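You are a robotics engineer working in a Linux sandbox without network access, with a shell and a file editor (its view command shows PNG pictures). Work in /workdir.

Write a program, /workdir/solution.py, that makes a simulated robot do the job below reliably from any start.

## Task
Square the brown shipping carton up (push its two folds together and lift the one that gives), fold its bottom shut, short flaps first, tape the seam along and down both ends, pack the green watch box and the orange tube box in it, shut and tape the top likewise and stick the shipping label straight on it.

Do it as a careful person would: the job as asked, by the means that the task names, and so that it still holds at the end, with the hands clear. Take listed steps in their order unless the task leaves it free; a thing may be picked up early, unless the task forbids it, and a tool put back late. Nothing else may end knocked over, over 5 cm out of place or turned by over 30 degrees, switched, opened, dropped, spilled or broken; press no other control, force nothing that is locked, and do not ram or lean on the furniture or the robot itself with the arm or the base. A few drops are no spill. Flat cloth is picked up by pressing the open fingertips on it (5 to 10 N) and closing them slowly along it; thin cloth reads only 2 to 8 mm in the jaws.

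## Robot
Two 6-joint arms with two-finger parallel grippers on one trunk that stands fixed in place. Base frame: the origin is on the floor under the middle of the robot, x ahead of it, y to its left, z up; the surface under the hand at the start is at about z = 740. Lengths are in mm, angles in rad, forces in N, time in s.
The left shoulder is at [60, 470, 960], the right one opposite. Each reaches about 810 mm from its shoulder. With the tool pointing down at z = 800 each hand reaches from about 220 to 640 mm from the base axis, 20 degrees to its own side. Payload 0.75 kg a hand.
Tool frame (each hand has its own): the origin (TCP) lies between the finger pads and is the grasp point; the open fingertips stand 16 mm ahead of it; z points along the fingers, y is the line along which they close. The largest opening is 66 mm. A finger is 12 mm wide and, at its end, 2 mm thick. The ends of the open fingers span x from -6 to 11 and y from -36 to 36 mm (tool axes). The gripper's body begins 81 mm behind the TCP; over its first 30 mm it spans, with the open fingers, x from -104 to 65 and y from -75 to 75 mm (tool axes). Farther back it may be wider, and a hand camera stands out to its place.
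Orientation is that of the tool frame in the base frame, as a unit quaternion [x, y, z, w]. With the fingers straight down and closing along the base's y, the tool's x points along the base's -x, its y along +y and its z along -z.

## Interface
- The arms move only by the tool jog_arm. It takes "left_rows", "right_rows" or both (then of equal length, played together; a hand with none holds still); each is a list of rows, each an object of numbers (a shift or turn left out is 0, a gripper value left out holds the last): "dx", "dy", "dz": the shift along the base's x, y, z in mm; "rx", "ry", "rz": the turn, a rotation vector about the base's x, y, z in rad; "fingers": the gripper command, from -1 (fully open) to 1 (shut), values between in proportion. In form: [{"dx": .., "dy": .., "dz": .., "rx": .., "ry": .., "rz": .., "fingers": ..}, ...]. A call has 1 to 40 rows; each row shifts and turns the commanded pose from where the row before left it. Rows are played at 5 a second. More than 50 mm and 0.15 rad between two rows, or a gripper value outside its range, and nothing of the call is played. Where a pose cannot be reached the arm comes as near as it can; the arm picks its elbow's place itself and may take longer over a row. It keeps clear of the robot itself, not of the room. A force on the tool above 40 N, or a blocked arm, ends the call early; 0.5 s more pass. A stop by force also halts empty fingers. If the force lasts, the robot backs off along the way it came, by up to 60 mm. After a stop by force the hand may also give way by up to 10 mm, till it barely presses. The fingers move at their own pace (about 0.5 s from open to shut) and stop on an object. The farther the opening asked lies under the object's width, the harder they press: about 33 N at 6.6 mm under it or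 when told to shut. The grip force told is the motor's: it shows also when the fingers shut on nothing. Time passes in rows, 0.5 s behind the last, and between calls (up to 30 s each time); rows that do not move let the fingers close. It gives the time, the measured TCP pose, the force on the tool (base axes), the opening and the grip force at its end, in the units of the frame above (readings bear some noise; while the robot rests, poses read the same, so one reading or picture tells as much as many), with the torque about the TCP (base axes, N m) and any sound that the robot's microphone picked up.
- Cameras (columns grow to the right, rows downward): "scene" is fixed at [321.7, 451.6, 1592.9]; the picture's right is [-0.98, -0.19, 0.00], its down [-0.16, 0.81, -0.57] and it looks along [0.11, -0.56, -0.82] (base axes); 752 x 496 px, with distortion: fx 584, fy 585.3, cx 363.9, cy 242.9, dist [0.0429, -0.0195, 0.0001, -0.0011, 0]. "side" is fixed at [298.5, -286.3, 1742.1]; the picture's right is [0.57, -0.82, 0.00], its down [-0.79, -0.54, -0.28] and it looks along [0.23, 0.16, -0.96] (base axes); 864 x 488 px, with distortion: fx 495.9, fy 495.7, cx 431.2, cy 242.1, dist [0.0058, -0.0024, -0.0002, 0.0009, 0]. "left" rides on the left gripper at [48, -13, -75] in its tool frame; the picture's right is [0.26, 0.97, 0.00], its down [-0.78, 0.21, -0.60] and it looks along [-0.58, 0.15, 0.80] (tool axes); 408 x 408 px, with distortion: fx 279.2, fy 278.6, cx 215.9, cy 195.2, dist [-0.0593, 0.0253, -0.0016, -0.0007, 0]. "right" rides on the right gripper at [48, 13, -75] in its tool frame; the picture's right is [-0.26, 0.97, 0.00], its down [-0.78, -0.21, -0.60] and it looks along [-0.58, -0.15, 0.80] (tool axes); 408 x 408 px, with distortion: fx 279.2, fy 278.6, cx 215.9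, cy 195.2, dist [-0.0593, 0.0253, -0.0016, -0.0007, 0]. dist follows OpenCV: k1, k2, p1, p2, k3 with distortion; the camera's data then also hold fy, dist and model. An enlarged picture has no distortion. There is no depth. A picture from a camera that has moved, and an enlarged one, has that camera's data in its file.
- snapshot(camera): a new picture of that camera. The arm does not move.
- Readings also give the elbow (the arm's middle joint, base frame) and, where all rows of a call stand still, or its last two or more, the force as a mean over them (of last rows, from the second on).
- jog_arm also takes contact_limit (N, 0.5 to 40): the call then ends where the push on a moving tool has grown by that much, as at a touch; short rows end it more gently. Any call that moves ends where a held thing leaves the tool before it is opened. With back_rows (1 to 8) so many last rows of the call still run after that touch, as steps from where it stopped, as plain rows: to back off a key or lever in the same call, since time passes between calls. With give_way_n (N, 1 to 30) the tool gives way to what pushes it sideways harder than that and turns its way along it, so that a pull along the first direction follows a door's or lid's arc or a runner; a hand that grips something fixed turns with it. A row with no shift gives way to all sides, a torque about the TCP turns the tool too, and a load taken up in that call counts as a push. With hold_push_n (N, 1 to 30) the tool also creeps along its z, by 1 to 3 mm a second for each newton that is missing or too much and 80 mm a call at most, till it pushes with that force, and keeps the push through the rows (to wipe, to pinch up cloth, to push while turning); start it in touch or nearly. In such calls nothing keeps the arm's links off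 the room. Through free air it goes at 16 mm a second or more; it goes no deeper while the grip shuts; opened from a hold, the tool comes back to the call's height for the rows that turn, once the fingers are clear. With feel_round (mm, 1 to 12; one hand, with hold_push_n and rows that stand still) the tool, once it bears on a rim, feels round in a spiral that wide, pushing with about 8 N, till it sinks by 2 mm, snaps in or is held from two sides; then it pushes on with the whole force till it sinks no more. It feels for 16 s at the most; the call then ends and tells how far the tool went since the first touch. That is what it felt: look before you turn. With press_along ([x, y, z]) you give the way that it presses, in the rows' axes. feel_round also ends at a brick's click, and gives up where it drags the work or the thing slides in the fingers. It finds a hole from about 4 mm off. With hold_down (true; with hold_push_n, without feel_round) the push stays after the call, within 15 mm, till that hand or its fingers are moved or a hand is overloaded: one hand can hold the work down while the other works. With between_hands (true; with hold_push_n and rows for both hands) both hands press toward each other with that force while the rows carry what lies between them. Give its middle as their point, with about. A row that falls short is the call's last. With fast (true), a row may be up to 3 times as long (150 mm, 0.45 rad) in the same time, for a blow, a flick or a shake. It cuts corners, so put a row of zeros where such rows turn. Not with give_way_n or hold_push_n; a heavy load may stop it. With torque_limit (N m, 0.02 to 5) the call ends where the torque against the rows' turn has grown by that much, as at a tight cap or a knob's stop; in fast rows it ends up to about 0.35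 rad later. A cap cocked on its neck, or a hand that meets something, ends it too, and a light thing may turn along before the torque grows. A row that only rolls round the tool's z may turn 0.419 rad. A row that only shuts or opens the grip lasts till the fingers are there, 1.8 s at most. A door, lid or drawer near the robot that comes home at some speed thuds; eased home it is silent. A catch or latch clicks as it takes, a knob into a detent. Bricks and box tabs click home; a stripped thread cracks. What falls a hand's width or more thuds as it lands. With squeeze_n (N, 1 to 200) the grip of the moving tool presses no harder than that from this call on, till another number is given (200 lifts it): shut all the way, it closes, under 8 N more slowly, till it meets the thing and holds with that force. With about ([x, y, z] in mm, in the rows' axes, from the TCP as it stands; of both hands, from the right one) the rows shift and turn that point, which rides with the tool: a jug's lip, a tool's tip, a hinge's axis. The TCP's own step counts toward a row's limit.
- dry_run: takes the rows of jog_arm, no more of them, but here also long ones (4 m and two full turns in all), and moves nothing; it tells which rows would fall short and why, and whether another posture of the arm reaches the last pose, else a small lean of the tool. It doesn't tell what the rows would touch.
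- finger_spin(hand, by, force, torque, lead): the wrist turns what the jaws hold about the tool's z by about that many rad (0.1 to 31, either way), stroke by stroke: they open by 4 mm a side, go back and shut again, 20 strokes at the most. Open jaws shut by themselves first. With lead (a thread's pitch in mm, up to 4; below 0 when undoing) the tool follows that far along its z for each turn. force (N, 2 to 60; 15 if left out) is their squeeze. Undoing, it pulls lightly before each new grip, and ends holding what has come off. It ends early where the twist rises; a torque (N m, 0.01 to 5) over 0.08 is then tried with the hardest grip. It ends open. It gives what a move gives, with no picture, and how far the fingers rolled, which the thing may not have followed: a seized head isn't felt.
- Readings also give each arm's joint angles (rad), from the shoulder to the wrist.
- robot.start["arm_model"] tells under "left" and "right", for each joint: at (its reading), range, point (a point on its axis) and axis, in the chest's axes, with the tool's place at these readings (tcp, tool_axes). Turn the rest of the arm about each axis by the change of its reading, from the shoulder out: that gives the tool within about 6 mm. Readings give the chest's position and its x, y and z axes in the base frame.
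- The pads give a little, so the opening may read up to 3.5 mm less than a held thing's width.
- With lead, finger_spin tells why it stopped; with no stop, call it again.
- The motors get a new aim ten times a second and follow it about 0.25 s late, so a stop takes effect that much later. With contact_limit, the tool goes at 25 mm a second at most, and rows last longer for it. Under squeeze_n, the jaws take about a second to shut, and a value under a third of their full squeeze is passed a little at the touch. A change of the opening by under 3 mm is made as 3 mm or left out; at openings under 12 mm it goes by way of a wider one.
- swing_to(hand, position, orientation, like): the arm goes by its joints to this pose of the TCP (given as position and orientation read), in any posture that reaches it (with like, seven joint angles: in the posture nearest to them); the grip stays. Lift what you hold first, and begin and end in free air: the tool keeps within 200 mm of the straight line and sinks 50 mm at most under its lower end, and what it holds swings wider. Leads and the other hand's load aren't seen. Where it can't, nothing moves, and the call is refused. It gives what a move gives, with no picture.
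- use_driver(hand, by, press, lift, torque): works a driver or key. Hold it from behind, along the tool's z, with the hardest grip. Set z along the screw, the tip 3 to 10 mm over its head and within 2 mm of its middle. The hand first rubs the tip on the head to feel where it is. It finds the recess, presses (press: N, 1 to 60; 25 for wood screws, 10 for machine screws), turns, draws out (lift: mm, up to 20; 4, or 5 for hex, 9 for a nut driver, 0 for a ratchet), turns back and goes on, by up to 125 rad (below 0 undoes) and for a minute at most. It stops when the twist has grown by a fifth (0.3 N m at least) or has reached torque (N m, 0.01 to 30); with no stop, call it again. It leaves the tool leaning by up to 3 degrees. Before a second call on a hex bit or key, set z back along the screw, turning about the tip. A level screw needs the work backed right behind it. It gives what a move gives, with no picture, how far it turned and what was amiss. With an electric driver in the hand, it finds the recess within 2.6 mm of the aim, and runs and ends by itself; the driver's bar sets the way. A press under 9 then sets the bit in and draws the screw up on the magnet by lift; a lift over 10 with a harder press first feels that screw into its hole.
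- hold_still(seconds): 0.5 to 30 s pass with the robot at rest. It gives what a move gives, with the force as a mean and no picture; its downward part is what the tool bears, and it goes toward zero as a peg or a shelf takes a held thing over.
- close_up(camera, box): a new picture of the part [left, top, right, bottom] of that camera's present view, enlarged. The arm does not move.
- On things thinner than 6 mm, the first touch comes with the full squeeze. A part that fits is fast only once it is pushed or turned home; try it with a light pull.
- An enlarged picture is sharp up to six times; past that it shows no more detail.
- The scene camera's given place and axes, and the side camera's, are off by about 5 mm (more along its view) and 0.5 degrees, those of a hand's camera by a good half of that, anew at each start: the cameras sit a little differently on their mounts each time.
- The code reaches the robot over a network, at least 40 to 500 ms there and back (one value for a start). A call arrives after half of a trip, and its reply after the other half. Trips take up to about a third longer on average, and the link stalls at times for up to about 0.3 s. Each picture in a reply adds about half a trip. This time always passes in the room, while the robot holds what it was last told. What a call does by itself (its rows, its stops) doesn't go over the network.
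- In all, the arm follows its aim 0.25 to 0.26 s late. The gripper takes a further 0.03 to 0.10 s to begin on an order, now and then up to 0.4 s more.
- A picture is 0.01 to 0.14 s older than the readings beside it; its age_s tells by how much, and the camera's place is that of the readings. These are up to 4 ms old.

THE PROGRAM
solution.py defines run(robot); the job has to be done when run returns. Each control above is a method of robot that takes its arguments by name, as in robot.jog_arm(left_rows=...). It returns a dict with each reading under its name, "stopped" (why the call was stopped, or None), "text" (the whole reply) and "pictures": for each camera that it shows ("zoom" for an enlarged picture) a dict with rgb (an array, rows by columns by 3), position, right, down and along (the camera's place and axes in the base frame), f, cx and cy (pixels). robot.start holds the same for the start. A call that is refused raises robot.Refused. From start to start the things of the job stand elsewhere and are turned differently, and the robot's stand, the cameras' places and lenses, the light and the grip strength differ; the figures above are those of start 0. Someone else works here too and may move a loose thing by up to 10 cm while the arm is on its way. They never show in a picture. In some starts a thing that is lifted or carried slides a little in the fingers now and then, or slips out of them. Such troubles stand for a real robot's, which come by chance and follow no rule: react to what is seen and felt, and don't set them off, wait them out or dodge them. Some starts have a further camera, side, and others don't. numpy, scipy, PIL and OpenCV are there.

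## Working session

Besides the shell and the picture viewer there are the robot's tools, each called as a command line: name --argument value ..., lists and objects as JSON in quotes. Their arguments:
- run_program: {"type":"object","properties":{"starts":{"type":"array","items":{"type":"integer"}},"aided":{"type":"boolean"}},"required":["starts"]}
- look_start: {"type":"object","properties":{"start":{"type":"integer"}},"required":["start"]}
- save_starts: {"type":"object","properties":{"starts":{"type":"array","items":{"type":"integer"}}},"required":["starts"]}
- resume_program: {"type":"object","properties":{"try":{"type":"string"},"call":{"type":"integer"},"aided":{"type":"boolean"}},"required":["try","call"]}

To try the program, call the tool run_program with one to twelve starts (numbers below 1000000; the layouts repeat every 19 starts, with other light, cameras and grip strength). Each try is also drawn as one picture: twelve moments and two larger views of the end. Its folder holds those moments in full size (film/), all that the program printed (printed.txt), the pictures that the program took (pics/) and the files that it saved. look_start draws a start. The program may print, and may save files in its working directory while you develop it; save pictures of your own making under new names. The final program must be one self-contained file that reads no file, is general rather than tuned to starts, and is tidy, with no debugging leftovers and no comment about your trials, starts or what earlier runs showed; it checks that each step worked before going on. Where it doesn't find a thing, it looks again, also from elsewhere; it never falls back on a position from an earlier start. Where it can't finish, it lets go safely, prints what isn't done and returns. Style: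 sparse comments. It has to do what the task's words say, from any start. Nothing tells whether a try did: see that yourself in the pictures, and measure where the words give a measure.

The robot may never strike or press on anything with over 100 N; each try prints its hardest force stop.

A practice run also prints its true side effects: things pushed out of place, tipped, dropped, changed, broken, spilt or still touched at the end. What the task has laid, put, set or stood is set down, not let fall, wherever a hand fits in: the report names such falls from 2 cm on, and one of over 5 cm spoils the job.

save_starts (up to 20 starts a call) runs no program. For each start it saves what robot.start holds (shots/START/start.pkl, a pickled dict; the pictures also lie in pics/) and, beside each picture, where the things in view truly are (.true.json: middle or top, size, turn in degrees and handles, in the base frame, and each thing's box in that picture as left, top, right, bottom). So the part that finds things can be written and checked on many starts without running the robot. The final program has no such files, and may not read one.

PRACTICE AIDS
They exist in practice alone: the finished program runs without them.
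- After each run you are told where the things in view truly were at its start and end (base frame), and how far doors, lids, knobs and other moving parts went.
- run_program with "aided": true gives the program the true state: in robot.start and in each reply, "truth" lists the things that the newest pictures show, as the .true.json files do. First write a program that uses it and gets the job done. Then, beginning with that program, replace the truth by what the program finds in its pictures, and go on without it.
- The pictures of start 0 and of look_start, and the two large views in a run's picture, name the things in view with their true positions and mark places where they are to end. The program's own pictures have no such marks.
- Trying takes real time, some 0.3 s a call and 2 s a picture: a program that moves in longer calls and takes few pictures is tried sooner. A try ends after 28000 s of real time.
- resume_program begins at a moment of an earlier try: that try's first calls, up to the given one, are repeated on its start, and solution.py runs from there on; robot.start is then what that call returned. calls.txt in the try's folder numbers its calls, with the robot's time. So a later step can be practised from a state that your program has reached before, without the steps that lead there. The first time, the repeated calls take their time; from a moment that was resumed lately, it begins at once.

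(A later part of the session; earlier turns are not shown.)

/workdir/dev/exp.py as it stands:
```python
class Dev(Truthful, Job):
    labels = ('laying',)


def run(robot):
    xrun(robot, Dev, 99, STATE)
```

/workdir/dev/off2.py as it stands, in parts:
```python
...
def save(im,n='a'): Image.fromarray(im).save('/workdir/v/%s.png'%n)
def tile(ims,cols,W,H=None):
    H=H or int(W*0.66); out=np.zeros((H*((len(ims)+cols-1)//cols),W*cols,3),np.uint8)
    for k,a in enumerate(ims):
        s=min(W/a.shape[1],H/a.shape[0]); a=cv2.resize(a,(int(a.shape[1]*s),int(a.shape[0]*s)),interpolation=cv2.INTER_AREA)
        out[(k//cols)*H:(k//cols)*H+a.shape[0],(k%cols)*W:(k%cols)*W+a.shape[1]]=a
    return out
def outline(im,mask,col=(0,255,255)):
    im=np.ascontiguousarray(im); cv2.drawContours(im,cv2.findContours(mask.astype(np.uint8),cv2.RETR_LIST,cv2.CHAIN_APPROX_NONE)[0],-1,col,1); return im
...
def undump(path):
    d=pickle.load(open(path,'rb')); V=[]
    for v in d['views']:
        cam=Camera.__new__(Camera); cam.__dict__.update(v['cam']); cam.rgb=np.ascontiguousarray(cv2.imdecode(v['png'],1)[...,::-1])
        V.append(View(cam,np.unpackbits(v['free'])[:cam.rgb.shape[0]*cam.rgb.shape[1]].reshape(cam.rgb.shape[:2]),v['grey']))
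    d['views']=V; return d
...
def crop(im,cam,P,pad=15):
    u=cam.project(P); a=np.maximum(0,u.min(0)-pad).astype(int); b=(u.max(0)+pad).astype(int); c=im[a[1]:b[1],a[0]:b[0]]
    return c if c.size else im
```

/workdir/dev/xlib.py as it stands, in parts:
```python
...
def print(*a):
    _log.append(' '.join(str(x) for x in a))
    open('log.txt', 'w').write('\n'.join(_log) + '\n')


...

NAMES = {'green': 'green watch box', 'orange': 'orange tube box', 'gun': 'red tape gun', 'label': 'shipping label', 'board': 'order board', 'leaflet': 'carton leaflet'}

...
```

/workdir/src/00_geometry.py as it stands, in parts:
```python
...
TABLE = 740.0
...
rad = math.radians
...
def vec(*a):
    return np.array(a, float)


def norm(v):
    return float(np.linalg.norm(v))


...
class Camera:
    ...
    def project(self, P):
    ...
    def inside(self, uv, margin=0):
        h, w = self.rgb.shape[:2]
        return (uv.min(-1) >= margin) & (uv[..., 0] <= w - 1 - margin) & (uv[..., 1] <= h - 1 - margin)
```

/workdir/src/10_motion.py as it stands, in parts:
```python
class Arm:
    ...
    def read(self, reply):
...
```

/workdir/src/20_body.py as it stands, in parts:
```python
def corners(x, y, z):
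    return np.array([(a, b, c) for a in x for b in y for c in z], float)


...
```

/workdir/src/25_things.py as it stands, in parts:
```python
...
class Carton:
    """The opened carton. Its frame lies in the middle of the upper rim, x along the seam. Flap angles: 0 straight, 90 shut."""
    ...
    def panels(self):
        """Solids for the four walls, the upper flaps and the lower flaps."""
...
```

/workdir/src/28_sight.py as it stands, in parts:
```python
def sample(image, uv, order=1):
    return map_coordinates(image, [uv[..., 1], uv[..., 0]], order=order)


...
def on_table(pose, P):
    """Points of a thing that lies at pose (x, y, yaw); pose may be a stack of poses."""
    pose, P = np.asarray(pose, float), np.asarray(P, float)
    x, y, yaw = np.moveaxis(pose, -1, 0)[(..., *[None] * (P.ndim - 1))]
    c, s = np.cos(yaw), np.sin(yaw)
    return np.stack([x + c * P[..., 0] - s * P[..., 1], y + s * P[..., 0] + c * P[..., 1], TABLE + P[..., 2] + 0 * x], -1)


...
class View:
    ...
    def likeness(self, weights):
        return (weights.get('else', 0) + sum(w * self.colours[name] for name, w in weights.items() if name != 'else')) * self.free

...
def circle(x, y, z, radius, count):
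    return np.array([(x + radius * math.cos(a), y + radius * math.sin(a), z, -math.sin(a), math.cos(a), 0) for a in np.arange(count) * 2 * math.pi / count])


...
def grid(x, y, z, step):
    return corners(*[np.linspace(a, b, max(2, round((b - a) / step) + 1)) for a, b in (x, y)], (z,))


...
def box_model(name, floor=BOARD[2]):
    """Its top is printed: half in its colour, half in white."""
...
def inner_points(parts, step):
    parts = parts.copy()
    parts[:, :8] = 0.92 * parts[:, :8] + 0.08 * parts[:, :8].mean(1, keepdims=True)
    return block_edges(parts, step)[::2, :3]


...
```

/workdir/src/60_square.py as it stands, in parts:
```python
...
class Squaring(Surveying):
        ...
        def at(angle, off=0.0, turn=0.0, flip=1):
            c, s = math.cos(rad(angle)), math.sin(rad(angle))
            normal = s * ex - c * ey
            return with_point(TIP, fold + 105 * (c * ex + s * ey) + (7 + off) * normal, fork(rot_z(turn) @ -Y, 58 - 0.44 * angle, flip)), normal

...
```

View /workdir/runs/057_start9/film.png

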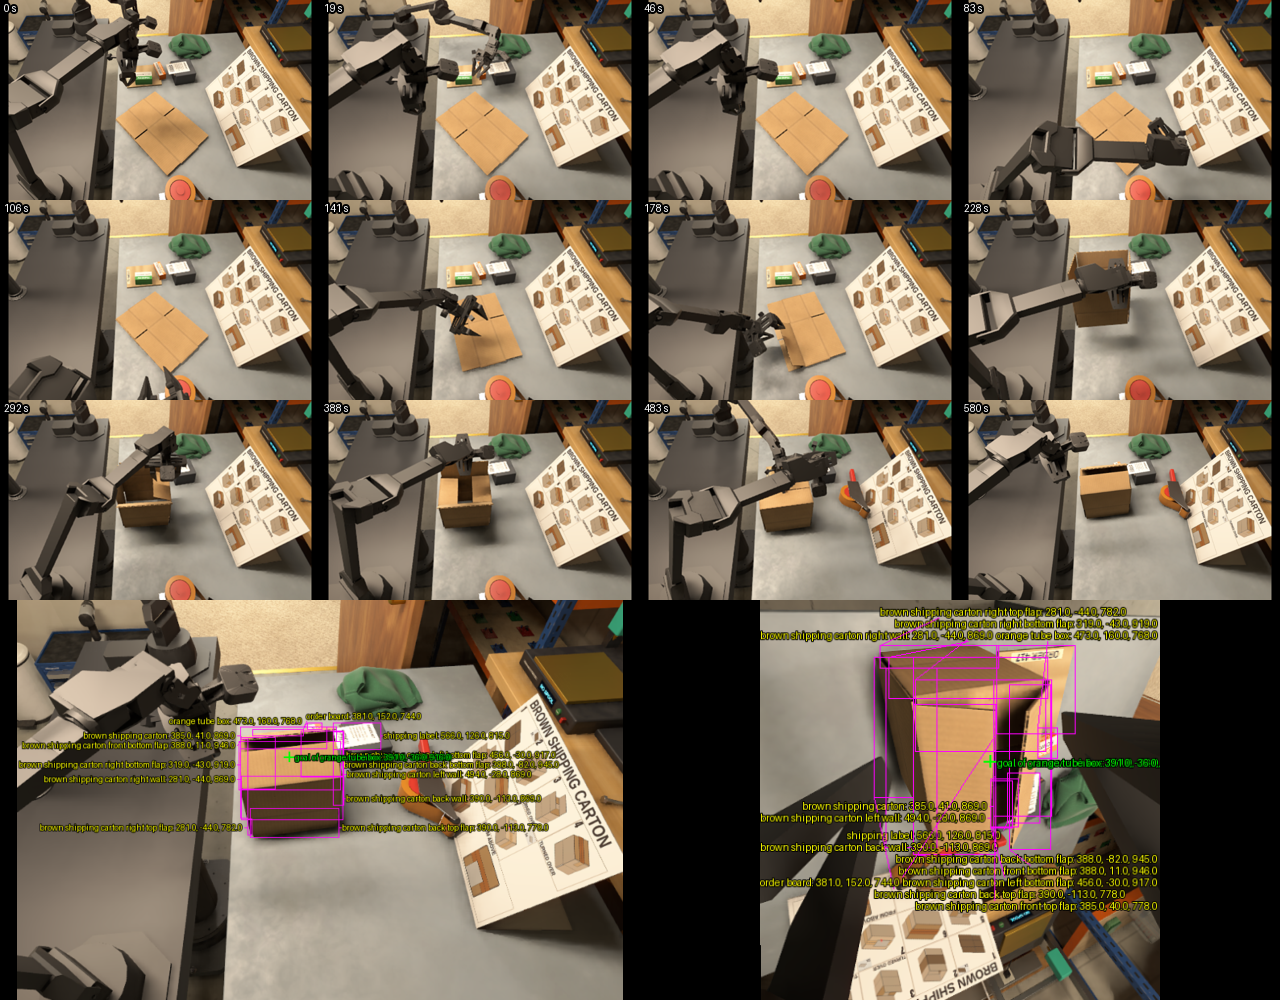

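```bash
cd /workdir; for s in 3 5 10; do echo "#$s"; grep -E "match (green|orange)" runs/057_start$s/log.txt | cut -c1-110 | awk '!s[$0]++' | head -14; done; ls runs/057_start3/d*green* | head -4; ls runs/057_start5/d*green* | head -3;  ls runs/057_start10/d*orange* | head -30 | tr '\n' ' '
```

```text
#3
  match green   [356 156]   29 views 2 clear 0.58 shown 2.0 like 0.92 err [1 2] 1
  match orange  [485  77]  239 views 2 clear 0.48 shown 1.9 like 0.10 err [1 0] 1
  match orange  [486  77]  238 views 2 clear 0.47 shown 1.9 like 0.09 err [2 0] -1
  match orange  [486  78]  239 views 2 clear 0.48 shown 2.0 like 0.07 err [2 1] 0
  match orange  [470  85]   59 views 2 clear 0.22 shown 2.0 like 0.11 err [-14   8] 0
  match orange  [485  78]  240 views 2 clear 0.49 shown 2.0 like 0.06 err [1 1] 1
  match green   [357 155]   28 views 3 clear 0.57 shown 2.3 like 0.89 err [0 1] -0
  match orange  [486  76]  239 views 3 clear 0.53 shown 3.0 like 0.20 err [1 0] 1
  match green   [356 155]   29 views 3 clear 0.31 shown 2.6 like 0.42 err [-1  1] 0
  match green   [355 154]   28 views 3 clear 0.37 shown 3.0 like 0.46 err [-1  0] -0
  match green   [356 155]   28 views 3 clear 0.35 shown 3.0 like 0.47 err [-1  1] -0
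  match green   [356 155]   28 views 3 clear 0.35 shown 3.0 like 0.45 err [-1  1] -0
  match green   [356 154]   28 views 3 clear 0.36 shown 3.0 like 0.44 err [-1  0] -0
  match green   [356 155]   29 views 3 clear 0.35 shown 3.0 like 0.50 err [-1  1] 0
#5
  match green   [334 125]  197 views 3 clear 0.47 shown 3.0 like 0.80 err [-1 -4] 1
  match orange  [469 260]  278 views 3 clear 0.57 shown 2.8 like 0.10 err [-2  0] -1
  match orange  [469 260]  278 views 3 clear 0.57 shown 2.8 like 0.09 err [-2  0] -0
  match orange  [469 260]  278 views 3 clear 0.56 shown 3.0 like 0.10 err [-2  0] -0
  match orange  [469 259]  278 views 3 clear 0.56 shown 2.6 like 0.09 err [-2  0] -0
  match orange  [471 261]  278 views 3 clear 0.53 shown 3.0 like 0.17 err [0 1] -0
  match green   [333 125] -163 views 2 clear 0.28 shown 2.0 like 0.39 err [-1 -4] 1
  match green   [333 125]  197 views 2 clear 0.28 shown 2.0 like 0.39 err [-2 -4] 0
  match green   [334 125] -164 views 3 clear 0.36 shown 2.8 like 0.50 err [-1 -4] -0
  match green   [334 125]  196 views 3 clear 0.36 shown 2.8 like 0.50 err [-1 -4] -0
  match green   [333 125] -163 views 3 clear 0.35 shown 3.0 like 0.38 err [-1 -4] 1
  match green   [561 335]  283 views 3 clear -0.08 shown 2.8 like 0.53 err [227 206] 86
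  match green   [333 125] -163 views 3 clear 0.34 shown 2.9 like 0.51 err [-1 -4] 0
  match green   [333 125]  197 views 3 clear 0.34 shown 2.9 like 0.51 err [-1 -4] 0
#10
  match green   [334 305]  258 views 3 clear 0.60 shown 2.6 like 0.97 err [ 1 -1] 0
  match orange  [434 218]  357 views 3 clear 0.57 shown 2.9 like 0.11 err [-1  1] -1
  match orange  [434 218]   -3 views 3 clear 0.56 shown 2.9 like 0.11 err [-1  1] -1
  match orange  [434 217]   -2 views 3 clear 0.55 shown 2.9 like 0.11 err [-1  1] -0
  match orange  [434 218]   -3 views 3 clear 0.55 shown 2.9 like 0.11 err [-1  1] -1
  match orange  [434 218]   -3 views 3 clear 0.56 shown 2.9 like 0.12 err [-1  1] -1
  match green   [334 305]  258 views 3 clear 0.60 shown 2.8 like 0.93 err [ 0 -1] 0
  match orange  [434 216]   -3 views 3 clear 0.60 shown 2.8 like 0.21 err [-1  0] -1
  match green   [334 305] -102 views 3 clear 0.50 shown 3.0 like 0.93 err [ 1 -1] 0
  match green   [334 305] -102 views 3 clear 0.55 shown 2.2 like 0.86 err [ 0 -1] 0
  match green   [322 -75]   91 views 3 clear 0.55 shown 2.2 like 0.89 err [0 0] 0
  match orange  [435 216]   -3 views 3 clear 0.55 shown 2.9 like 0.30 err [0 0] -1
  match orange  [434 216]   -2 views 3 clear 0.53 shown 1.9 like 0.68 err [-1  0] -0
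  match orange  [338 -66]  271 views 3 clear 0.35 shown 2.4 like 0.24 err [16 -1] 0
runs/057_start3/d006_green.pkl
runs/057_start3/d017_green.pkl
runs/057_start3/d058_green.pkl
runs/057_start3/d059_green.pkl
runs/057_start5/d008_green.pkl
runs/057_start5/d045_green.pkl
runs/057_start5/d046_green.pkl
runs/057_start10/d007_orange.pkl runs/057_start10/d008_orange.pkl runs/057_start10/d009_orange.pkl runs/057_start10/d010_orange.pkl runs/057_start10/d011_orange.pkl runs/057_start10/d018_orange.pkl runs/057_start10/d062_orange.pkl runs/057_start10/d063_orange.pkl runs/057_start10/d066_orange.pkl runs/057_start10/d067_orange.pkl runs/057_start10/d068_orange.pkl runs/057_start10/d069_orange.pkl runs/057_start10/d072_orange.pkl runs/057_start10/d073_orange.pkl runs/057_start10/d074_orange.pkl runs/057_start10/d075_orange.pkl 
```

```bash
cd /workdir; cat > /tmp/s1.py <<'P'
exec(open('/workdir/dev/off2.py').read())
ims=[]
for f,name in (('3/d058_green','green'),('5/d046_green','green'),('10/d007_orange','orange'),('3/d007_orange','orange'),('10/d067_orange','orange')):
    d=undump('runs/057_start%s.pkl'%f); m=box_model(name)
    for v in d['views'][:3]:
        P=on_table(d['pose'],corners((-75,75),(-60,60),(0,50)))
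        im=(255*(v.cam.rgb/255.)**0.7).astype(np.uint8); im=outline(im,v.free,(255,0,255))
        ims.append(crop(im,v.cam,P,5)); ims.append(crop(np.dstack([v.colours[name],v.colours['white'],v.colours['brown']]).__mul__(255).astype(np.uint8),v.cam,P,5))
    while len(ims)%6: ims.append(np.zeros((10,10,3),np.uint8))
    print(f,[ [round(float(sample(v.likeness(w),v.cam.project(on_table(d['pose'],P))).mean()),2) for P,w in m.patches] for v in d['views']])
save(tile(ims,6,200,170))
P
python3 /tmp/s1.py
```

```text
3/d058_green [[-0.4, -0.4, 0.0], [1.5, 0.35, 0.0], [1.04, 0.27, 0.0]]
5/d046_green [[-0.4, 0.0, 0.0], [1.48, 0.46, 0.0]]
10/d007_orange [[-0.11, 0.46, -0.01], [-0.3, 0.45, 0.0], [-0.38, 0.4, 0.0]]
3/d007_orange [[-0.2, 0.28, 0.0], [-0.34, 0.5, 0.0]]
10/d067_orange [[1.2, -0.11, -0.04], [-0.27, -0.22, -0.05], [0.73, -0.18, -0.04]]
```

View /workdir/v/a.png

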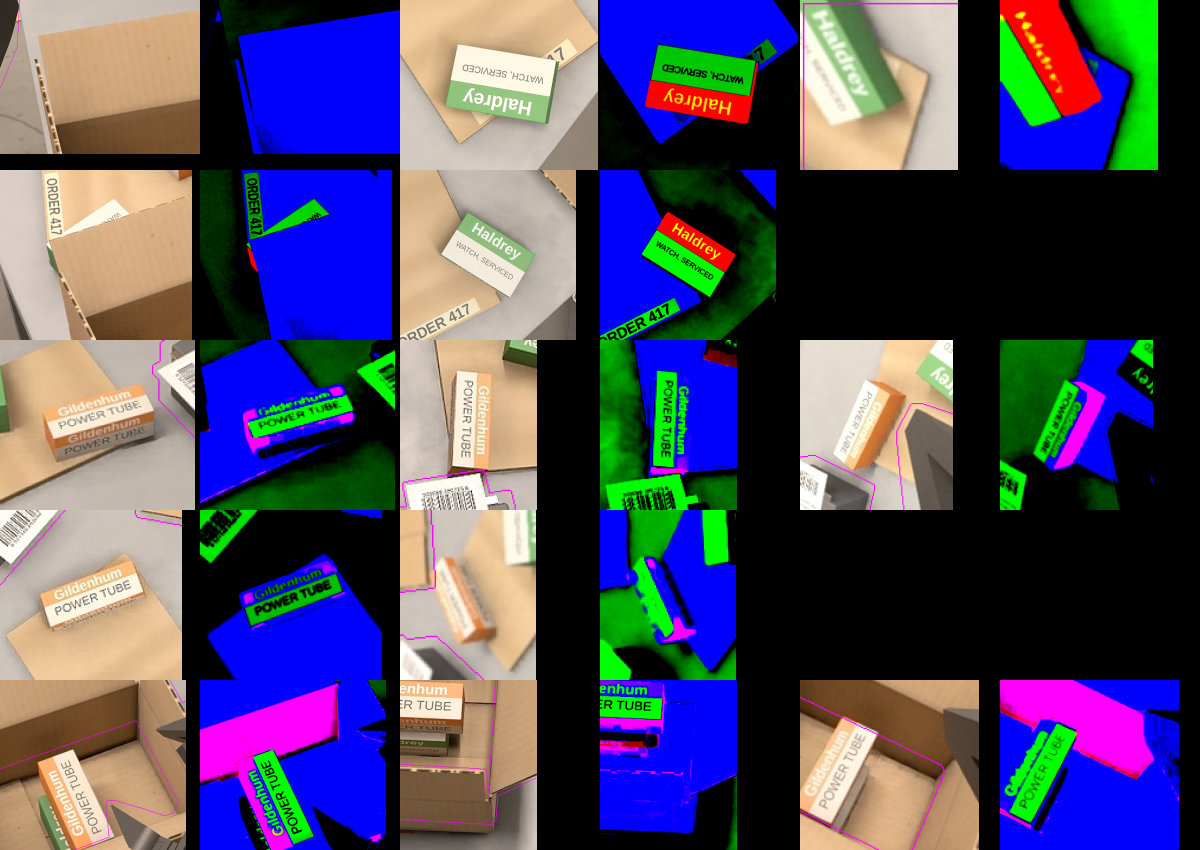

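```bash
cd /workdir; cat > /tmp/s2.py <<'P'
exec(open('/workdir/dev/off2.py').read())
im=np.full((500,1000,3),255,np.uint8)
def put(t,col):
    for w,g in t[:,:2]: cv2.circle(im,(int(100+w*450),int(250-g*900)),1,col,-1)
rng=np.random.default_rng(0)
for f in sorted(glob.glob('runs/057*/d*_orange.pkl')):
    d=undump(f); t=d['TR'].get('orange tube box')
    if not t or t['centre'][2]>775 and t['centre'][2]<800: continue
    z=t['centre'][2]+19-TABLE; yaw=rad(t['yaw'])
    for v in d['views']:
        best=None
        for s in (1,-1):
            P=on_table(vec(*t['centre'][:2],yaw),grid((-48,48),(5,16),z,2)*(1,s,1)); uv=v.cam.project(P)
            if not v.cam.inside(uv).all() or sample(v.free,uv,0).mean()<0.95: continue
            T=np.stack([sample(v.tones[...,k],uv) for k in range(3)],1)
            if best is None or np.median(T[:,0])>np.median(best[:,0]): best=T
        if best is not None:
            T=best[best[:,0]>np.percentile(best[:,0],75)]; put(T[rng.choice(len(T),8)],(255,80,0))
        if 'board' in d['poses']:
            P=on_table(d['poses']['board'],grid((-60,80),(-70,70),9,20)); uv=v.cam.project(P); uv=uv[v.cam.inside(uv)&(sample(v.free,uv,0)>0)]
            uv=uv[np.linalg.norm(uv-v.cam.project(vec(*t['centre'])),axis=1)>v.cam.K[0,0]*80/norm(v.cam.pos-vec(*t['centre']))]
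            if len(uv)>8: T=np.stack([sample(v.tones[...,k],uv) for k in range(3)],1); put(T[rng.choice(len(T),6)],(0,0,255))
for f in sorted(glob.glob('runs/057*/d*_carton.pkl'))[::6]:
    d=undump(f)
    if not d['true']: continue
    c=Carton(**d['true']); c.upper=np.nan_to_num(c.upper); c.lower=np.nan_to_num(c.lower); P=inner_points(c.panels()[:4],30)*0.8+0.2*c.at(0,0,-50)
    for v in d['views']:
        uv=v.cam.project(P); uv=uv[v.cam.inside(uv)&(sample(v.free,uv,0)>0)]
        if len(uv)>8: T=np.stack([sample(v.tones[...,k],uv) for k in range(3)],1); put(T[rng.choice(len(T),8)],(0,140,0))
for w in np.arange(0,2,.25): cv2.putText(im,'%.2f'%w,(int(100+w*450),495),0,.4,(0,0,0)); cv2.line(im,(int(100+w*450),0),(int(100+w*450),480),(200,200,200))
for g in np.arange(-.25,.26,.05): cv2.putText(im,'%.2f'%g,(2,int(250-g*900)),0,.4,(0,0,0)); cv2.line(im,(50,int(250-g*900)),(1000,int(250-g*900)),(220,220,220))
save(im)
P
python3 /tmp/s2.py
```

```text
(no output)
```

View /workdir/v/a.png

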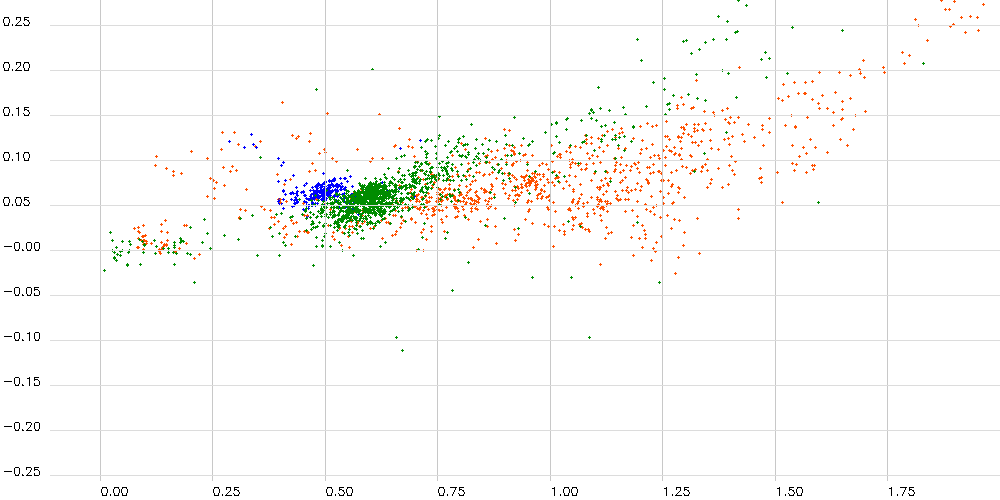

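```bash
cd /workdir; sed -i 's/for w,g in t\[:,:2\]: cv2.circle(im,(int(100+w\*450),int(250-g\*900))/for w,g in t[:,::2]: cv2.circle(im,(int(100+w*450),int(150-g*150))/; s/for g in np.arange(-.25,.26,.05): .*/for g in np.arange(-2,1.1,.25): cv2.putText(im,"%.2f"%g,(2,int(150-g*150)),0,.4,(0,0,0)); cv2.line(im,(50,int(150-g*150)),(1000,int(150-g*150)),(220,220,220))/' /tmp/s2.py; python3 /tmp/s2.py
```

```text
(no output)
```

View /workdir/v/a.png

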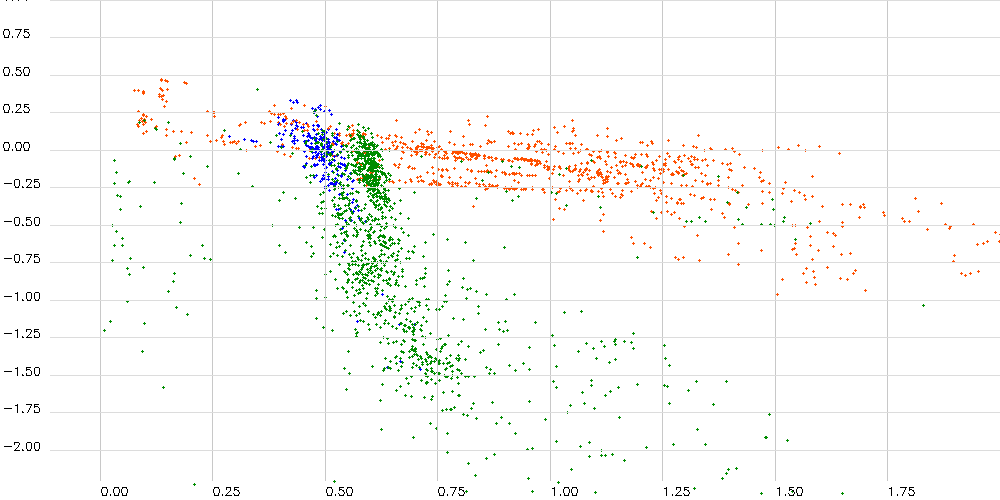

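```bash
cd /workdir; for s in 6 10 11; do echo "#$s"; grep -B3 "TROUBLE the carton has been" runs/057_start$s/log.txt | grep -E "fit|choose|seen" | cut -c1-130 | head -8; done; echo; grep -h "fit?" runs/057*/log.txt | awk '{print $5}' | sort -n | head -20 | tr '\n' ' '; for s in 7 11; do echo "#$s"; grep -B6 -m1 "TROUBLE no free way" runs/057_start$s/log.txt | cut -c1-190; done; for s in 2 16; do grep -B2 "TROUBLE the gun has" runs/057_start$s/log.txt | cut -c1-120; done
```

```text
#6
  choose left push room 20.0 (0, -1) [ 0.63  0.61  1.86  1.89  0.96 -0.9 ]
  choose right push room 20.0 (0, 1) [ 0.07  0.58  2.03  1.57  1.36 -1.02]
  fit? views 2 clear 0.48 shown 1.2 err [0 0 0] 0 skew 0 [ 0  1  1 33]
#10
  choose right fold room 20.0 (0, 1, 12) [ 0.87  0.54  1.36  0.43  1.79 -0.83]
  fit? views 2 clear 0.24 shown 1.0 err [-15   1   0] -0 skew 2 [0 1 0 0]
seen       t=1005 R [ -70 -218  208] [2 0 1] op 66.0 [ 372 -101  848] yaw -1 tilt 0 skew -2 [ 92 -33   0 -36] [90 90 90 90]
  choose right fold room 20.0 (0, 1, 12) [ 0.87  0.54  1.36  0.43  1.79 -0.83]
  fit? views 2 clear 0.13 shown 0.9 err [-21   4   0] -4 skew 2 [-4  1  0  0]
seen       t=1022 R [ -19 -226  185] [1 0 2] op 65.6 [ 372 -101  848] yaw -1 tilt 0 skew -2 [ 92 -33   0 -36] [90 90 90 90]
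  choose right fold room 20.0 (0, 1, 12) [ 0.87  0.54  1.36  0.42  1.8  -0.84]
  fit? views 2 clear 0.19 shown 0.9 err [-23   1   0] -2 skew 2 [-4  1  0  0]
#11
  fit? views 1 clear 0.14 shown 0.6 err [ -1 -10   0] 6 skew 1 [ 0 -2  0  0]
  choose right fold room 20.0 (0, 1, 12) [ 0.82  0.5   1.41  0.6   1.74 -0.72]
  fit? views 2 clear 0.28 shown 0.9 err [-16   0   0] 0 skew 1 [-1 -2  0  0]

0.13 0.14 0.19 0.24 0.24 0.24 0.24 0.25 0.27 0.27 0.28 0.28 0.30 0.30 0.30 0.30 0.31 0.31 0.31 0.31 #7
  fit  views 3 clear 0.44 shown 2.6 err [ 2 -1  0] 0 skew 1 [-3  2 -1 -1]
seen       t=462 L [ -6 -13   3] [-1  4 10] R [-153 -161  216] [ 0  0 -2] op 66.0 [ 372 -104  922] yaw 3 tilt 0 skew 1 [95 88 97 91] [0 2 0 1]
  match gun     [ 436 -442]   18 views 4 clear 0.48 shown 3.3 like 0.70 err [4 3] 1
  match gun     [ 436 -442]   17 views 4 clear 0.39 shown 2.0 like 0.54 err [4 2] 0
gun        t=490 L [ -6 -14   3] [ 0  1 11] op 21.6 [ 372 -105  922] yaw 3 tilt 0 skew 1 [95 88 97 91] [0 1 0 1]
      roller [ 180 -349   42] off in gun [-5 -1  4] turn [ 0.1 -0.6 -0.2] T [-0.2  0.1  0. ]
TROUBLE no free way for the right hand
#11
  fit  views 3 clear 0.49 shown 2.2 err [ 0 -2  0] 1 skew 1 [-1  3 -4  0]
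seen       t=1126 L [ -3 -18   3] [-2  6 13] R [ -27 -106  191] [2 3 0] op 65.7 [ 374 -101  848] yaw 0 tilt 0 skew -1 [93 87 92 90] [90 90 90 90]
  match gun     [ 371 -542]    7 views 4 clear 0.56 shown 2.9 like 0.81 err [2 2] 1
  match gun     [ 370 -538]    1 views 4 clear 0.42 shown 1.8 like 0.84 err [1 6] -5
gun        t=1158 L [ -3 -18   3] [-2  6 12] op 21.9 [ 374 -102  848] yaw 0 tilt 0 skew -1 [93 87 92 90] [90 90 90 90]
      roller [ 128 -458  115] off in gun [-1  6  1] turn [ 0.1 -0.5  1.7] T [-0.2  0.3  0. ]
TROUBLE no free way for the right hand
  match gun     [ 492 -479]   -1 views 4 clear 0.56 shown 3.3 like 0.70 err [4 2] 1
  match gun     [ 490 -474]   -8 views 4 clear 0.43 shown 2.5 like 0.80 err [2 6] -6
TROUBLE the gun has been moved
  match gun     [ 434 -411]    9 views 4 clear 0.53 shown 3.2 like 0.88 err [-1  4] 0
  match gun     [ 433 -408]    2 views 4 clear 0.40 shown 1.9 like 0.87 err [-3  8] -7
TROUBLE the gun has been moved
```

```bash
cd /workdir; for s in 3 15 16; do echo "#$s"; grep -B9 -A0 "TROUBLE the flap did" runs/057_start$s/log.txt | cut -c1-150; done; echo "#15"; grep -B5 "TROUBLE the left hand was" runs/057_start15/log.txt | cut -c1-200;  echo "#1"; grep -B5 -A1 "TROUBLE the tape gun was" runs/057_start1/log.txt | cut -c1-150; grep -B8 -m1 "TROUBLE the right hand has no" runs/057_start1/log.txt | cut -c1-170
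```

```text
#3
  planned (np.float64(11.08627242150294), array([ 485.  , -245.  ,   -1.59]))
  choose right rub room 12.0 (0, 90) [ 0.49  0.6   1.44 -0.04  1.15 -0.08]
  match flat    [ 482 -250]  -63 views 2 clear 0.66 shown 1.5 like 1.00 err [0 0] -0
  match flat    [ 492 -253]  -92 views 3 clear 0.65 shown 2.9 like 0.99 err [0 0] 1
  choose right lever room 12.0 (48,) [ 0.79  0.18  2.46 -1.72  0.55 -2.43]
  choose left hold room 12.0 (-135, 46, 0.55) [ 0.91  1.03  0.9   0.25  0.43 -0.24]
  match flat    [ 492 -254]  -92 views 4 clear 0.63 shown 2.3 like 0.86 err [1 0] 0
  match flat    [ 526 -242]  -79 views 3 clear 0.56 shown 3.0 like 0.94 err [ 0 -1] 0
  flap 28 true 28.2
TROUBLE the flap did not come up
#15
  choose right rub room 12.0 (0, 90) [ 0.47  0.63  1.39 -0.02  1.11 -0.39]
  match flat    [ 503 -245]  -41 views 2 clear 0.68 shown 1.3 like 1.00 err [0 0] -0
  match flat    [ 503 -234]  -92 views 3 clear 0.66 shown 3.0 like 1.00 err [-1  0] -1
  choose right lever room 12.0 (48,) [ 0.83  0.2   2.42 -1.61  0.52 -2.4 ]
  choose left hold room 12.0 (-135, 46, 0.4) [ 0.83  1.04  0.86  0.53  0.57 -0.63]
  match flat    [ 503 -235]  -93 views 4 clear 0.64 shown 2.2 like 0.87 err [-1 -1] -1
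  match flat    [ 556 -217]  -77 views 3 clear 0.07 shown 2.9 like 0.56 err [ 0 -3] -9
  match flat    [ 555 -214]  292 views 3 clear 0.65 shown 2.9 like 1.00 err [ 0 -1] -0
  flap 2 true -0.3
TROUBLE the flap did not come up
#16
  planned (np.float64(7.662641453276308), array([ 440.  , -140.  ,   -1.47]))
  choose right rub room 12.0 (0, 90) [ 0.77  0.55  1.54 -0.01  1.08  0.54]
  match flat    [ 391 -145]  -76 views 2 clear 0.65 shown 1.2 like 1.00 err [0 0] -0
  match flat    [ 443 -145]  -80 views 3 clear 0.65 shown 2.5 like 0.98 err [-1  0] -1
  choose right lever room 12.0 (48,) [ 1.    0.21  2.4  -1.63  0.53 -2.4 ]
  choose left hold room 12.0 (-95, 52, 0) [ 0.92  0.81  1.29  0.54  0.49 -1.  ]
  match flat    [ 443 -145]  -80 views 4 clear 0.63 shown 1.6 like 0.87 err [-1 -1] -1
  match flat    [ 455 -141]  -76 views 3 clear 0.55 shown 2.4 like 0.95 err [-1  0] -1
  flap 8 true 42.4
TROUBLE the flap did not come up
#15
set        t=814 L [  0 -13 -59] [-2  3  6] R [  12 -104  253] [ 0  0 -1] op 66.0 [363 -60 848] yaw 1 tilt 0 skew -1 [  0 -32  -1 -35] [90 90 90 90]
       green [ -4.  -6. -80.] -72.84925069124158 0 orang [ 94. 247. -80.] 100.15074930875842 0 op 54.8 9.1
packed     t=820 L [ -1  -9 116] [ -1   4 -14] R [  18 -107  271] [ 0 -4 14] op 66.0 [363 -60 848] yaw 1 tilt 0 skew -1 [  0 -32  -1 -35] [90 90 90 90]
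       green [ -4.  -6. -80.] -72.84925069124158 0 orang [ 94. 247. -80.] 100.15074930875842 0 op 62.8 0.1
  NOTE stopped in row 3 (left hand): the force on the tool passed its limit at 40 N (the readings are from after the stop); the commanded pose is now the measured one
TROUBLE the left hand was held up (stopped in row 3 (left hand): the force on the tool passed its limit at 40 N (the readings are from after the stop); the commanded pose is now the measured one)
#1
  fit  views 3 clear 0.36 shown 2.2 err [-1  0  0] -1 skew 0 [1 0 6 0]
seen       t=650 L [ -6 -18   2] [-2  2 10] R [  7 -88 201] [ 1  0 -1] op 66.0 [ 382 -110  922] yaw 2 tilt 0 skew 2 [91 90 90 90] [0 1 0 2]
  match gun     [ 380 -508]    1 views 4 clear 0.54 shown 3.3 like 0.98 err [-1  6] 1
  match gun     [ 380 -507]    1 views 4 clear 0.53 shown 2.0 like 0.97 err [-1  6] 0
  NOTE stopped in row 1 (right hand): the force on the tool passed its limit at 45 N (the readings are from after the stop); the commanded pose is now
TROUBLE the tape gun was missed
trouble    t=670 L [ -6 -18   2] [-1  1  5] op 65.6 [ 382 -110  922] yaw 2 tilt 0 skew 2 [91 90 90 90] [0 0 0 3]
  fit  views 3 clear 0.32 shown 2.9 err [0 0 0] 0 skew 0 [1 0 6 0]
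seen       t=952 R [ -46 -128    1] [ 1  1 -1] op 66.0 [ 393 -104  922] yaw 5 tilt 0 skew 2 [91 90 90 90] [0 2 0 1]
  TAPE (False, False)
  choose right slide room -101.0 (0, -1) [ 1.11  1.43  0.2  -1.53  2.56  0.14]
     pose 0 [387.07 -70.45 923.75] q [ 1.11  1.43  0.2  -1.53  2.56  0.14] room -0.92 part 0 gap 60.0 to [640.   0. 520.] trunk 0 50.0
     pose 1 [ 393.01 -130.15  923.75] q [ 1.06  1.43  0.2  -1.53  2.51  0.14] room -0.32 part 0 gap 60.0 to [640.   0. 520.] trunk 0 50.0
     pose 2 [ 367.27 -121.95  923.75] q [ 1.08  1.43  0.2  -1.51  2.62  0.16] room -0.44 part 0 gap 60.0 to [640.   0. 520.] trunk 0 50.0
     pose 3 [367.27 -61.95 923.75] q [ 1.12  1.43  0.2  -1.51  2.67  0.16] room -1.05 part 0 gap 60.0 to [640.   0. 520.] trunk 0 50.0
TROUBLE the right hand has no room
```

```bash
cd /workdir && ls && wc -l src/* && cat dev/mk.sh && cat dev/lg
```

```text
__pycache__
dev
pics
runs
shots
solution.py
src
start0
v
   119 src/00_geometry.py
   305 src/10_motion.py
   130 src/20_body.py
    72 src/25_things.py
   268 src/28_sight.py
   153 src/30_flat.py
    99 src/50_hands.py
   188 src/55_survey.py
   271 src/60_square.py
   139 src/65_shut.py
   150 src/70_tape.py
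   248 src/75_pack.py
   100 src/80_label.py
    46 src/85_job.py
  2288 total
#!/bin/bash
# mk.sh [run-dir-prefix stage]   (embeds the checkpoint after that stage)
cd /workdir; cat src/[0-8]*.py dev/xlib.py dev/xjob.py > solution.py
python3 - "$@" >> solution.py <<'P'
import sys,glob,pickle,zlib
a=sys.argv[1:]
if len(a)>1:
    d=sorted(glob.glob('/workdir/runs/%s'%a[0]) or glob.glob('/workdir/runs/%s*'%a[0]))[-1]; b=open(d+'/ck%02d.pkl'%int(a[1]),'rb').read()
    print('STATE =',repr(b)); s=pickle.loads(zlib.decompress(b)); sys.stderr.write('resume %s call %d after %s\n'%(d.split('/')[-1],s['n'],s['done'][-1]))
else: print('STATE = None')
P
cat dev/exp.py >> solution.py; python3 -m py_compile solution.py
#!/bin/bash
# lg [run prefix] [grep pattern]
r=${1:-$(ls /workdir/runs | tail -1 | cut -c1-3)}
for d in $(ls -dv /workdir/runs/${r}*); do echo "#### $(basename $d)"; grep -E "${2:-.}" $d/log.txt; grep -A12 Traceback $d/printed.txt | tail -8; done
```

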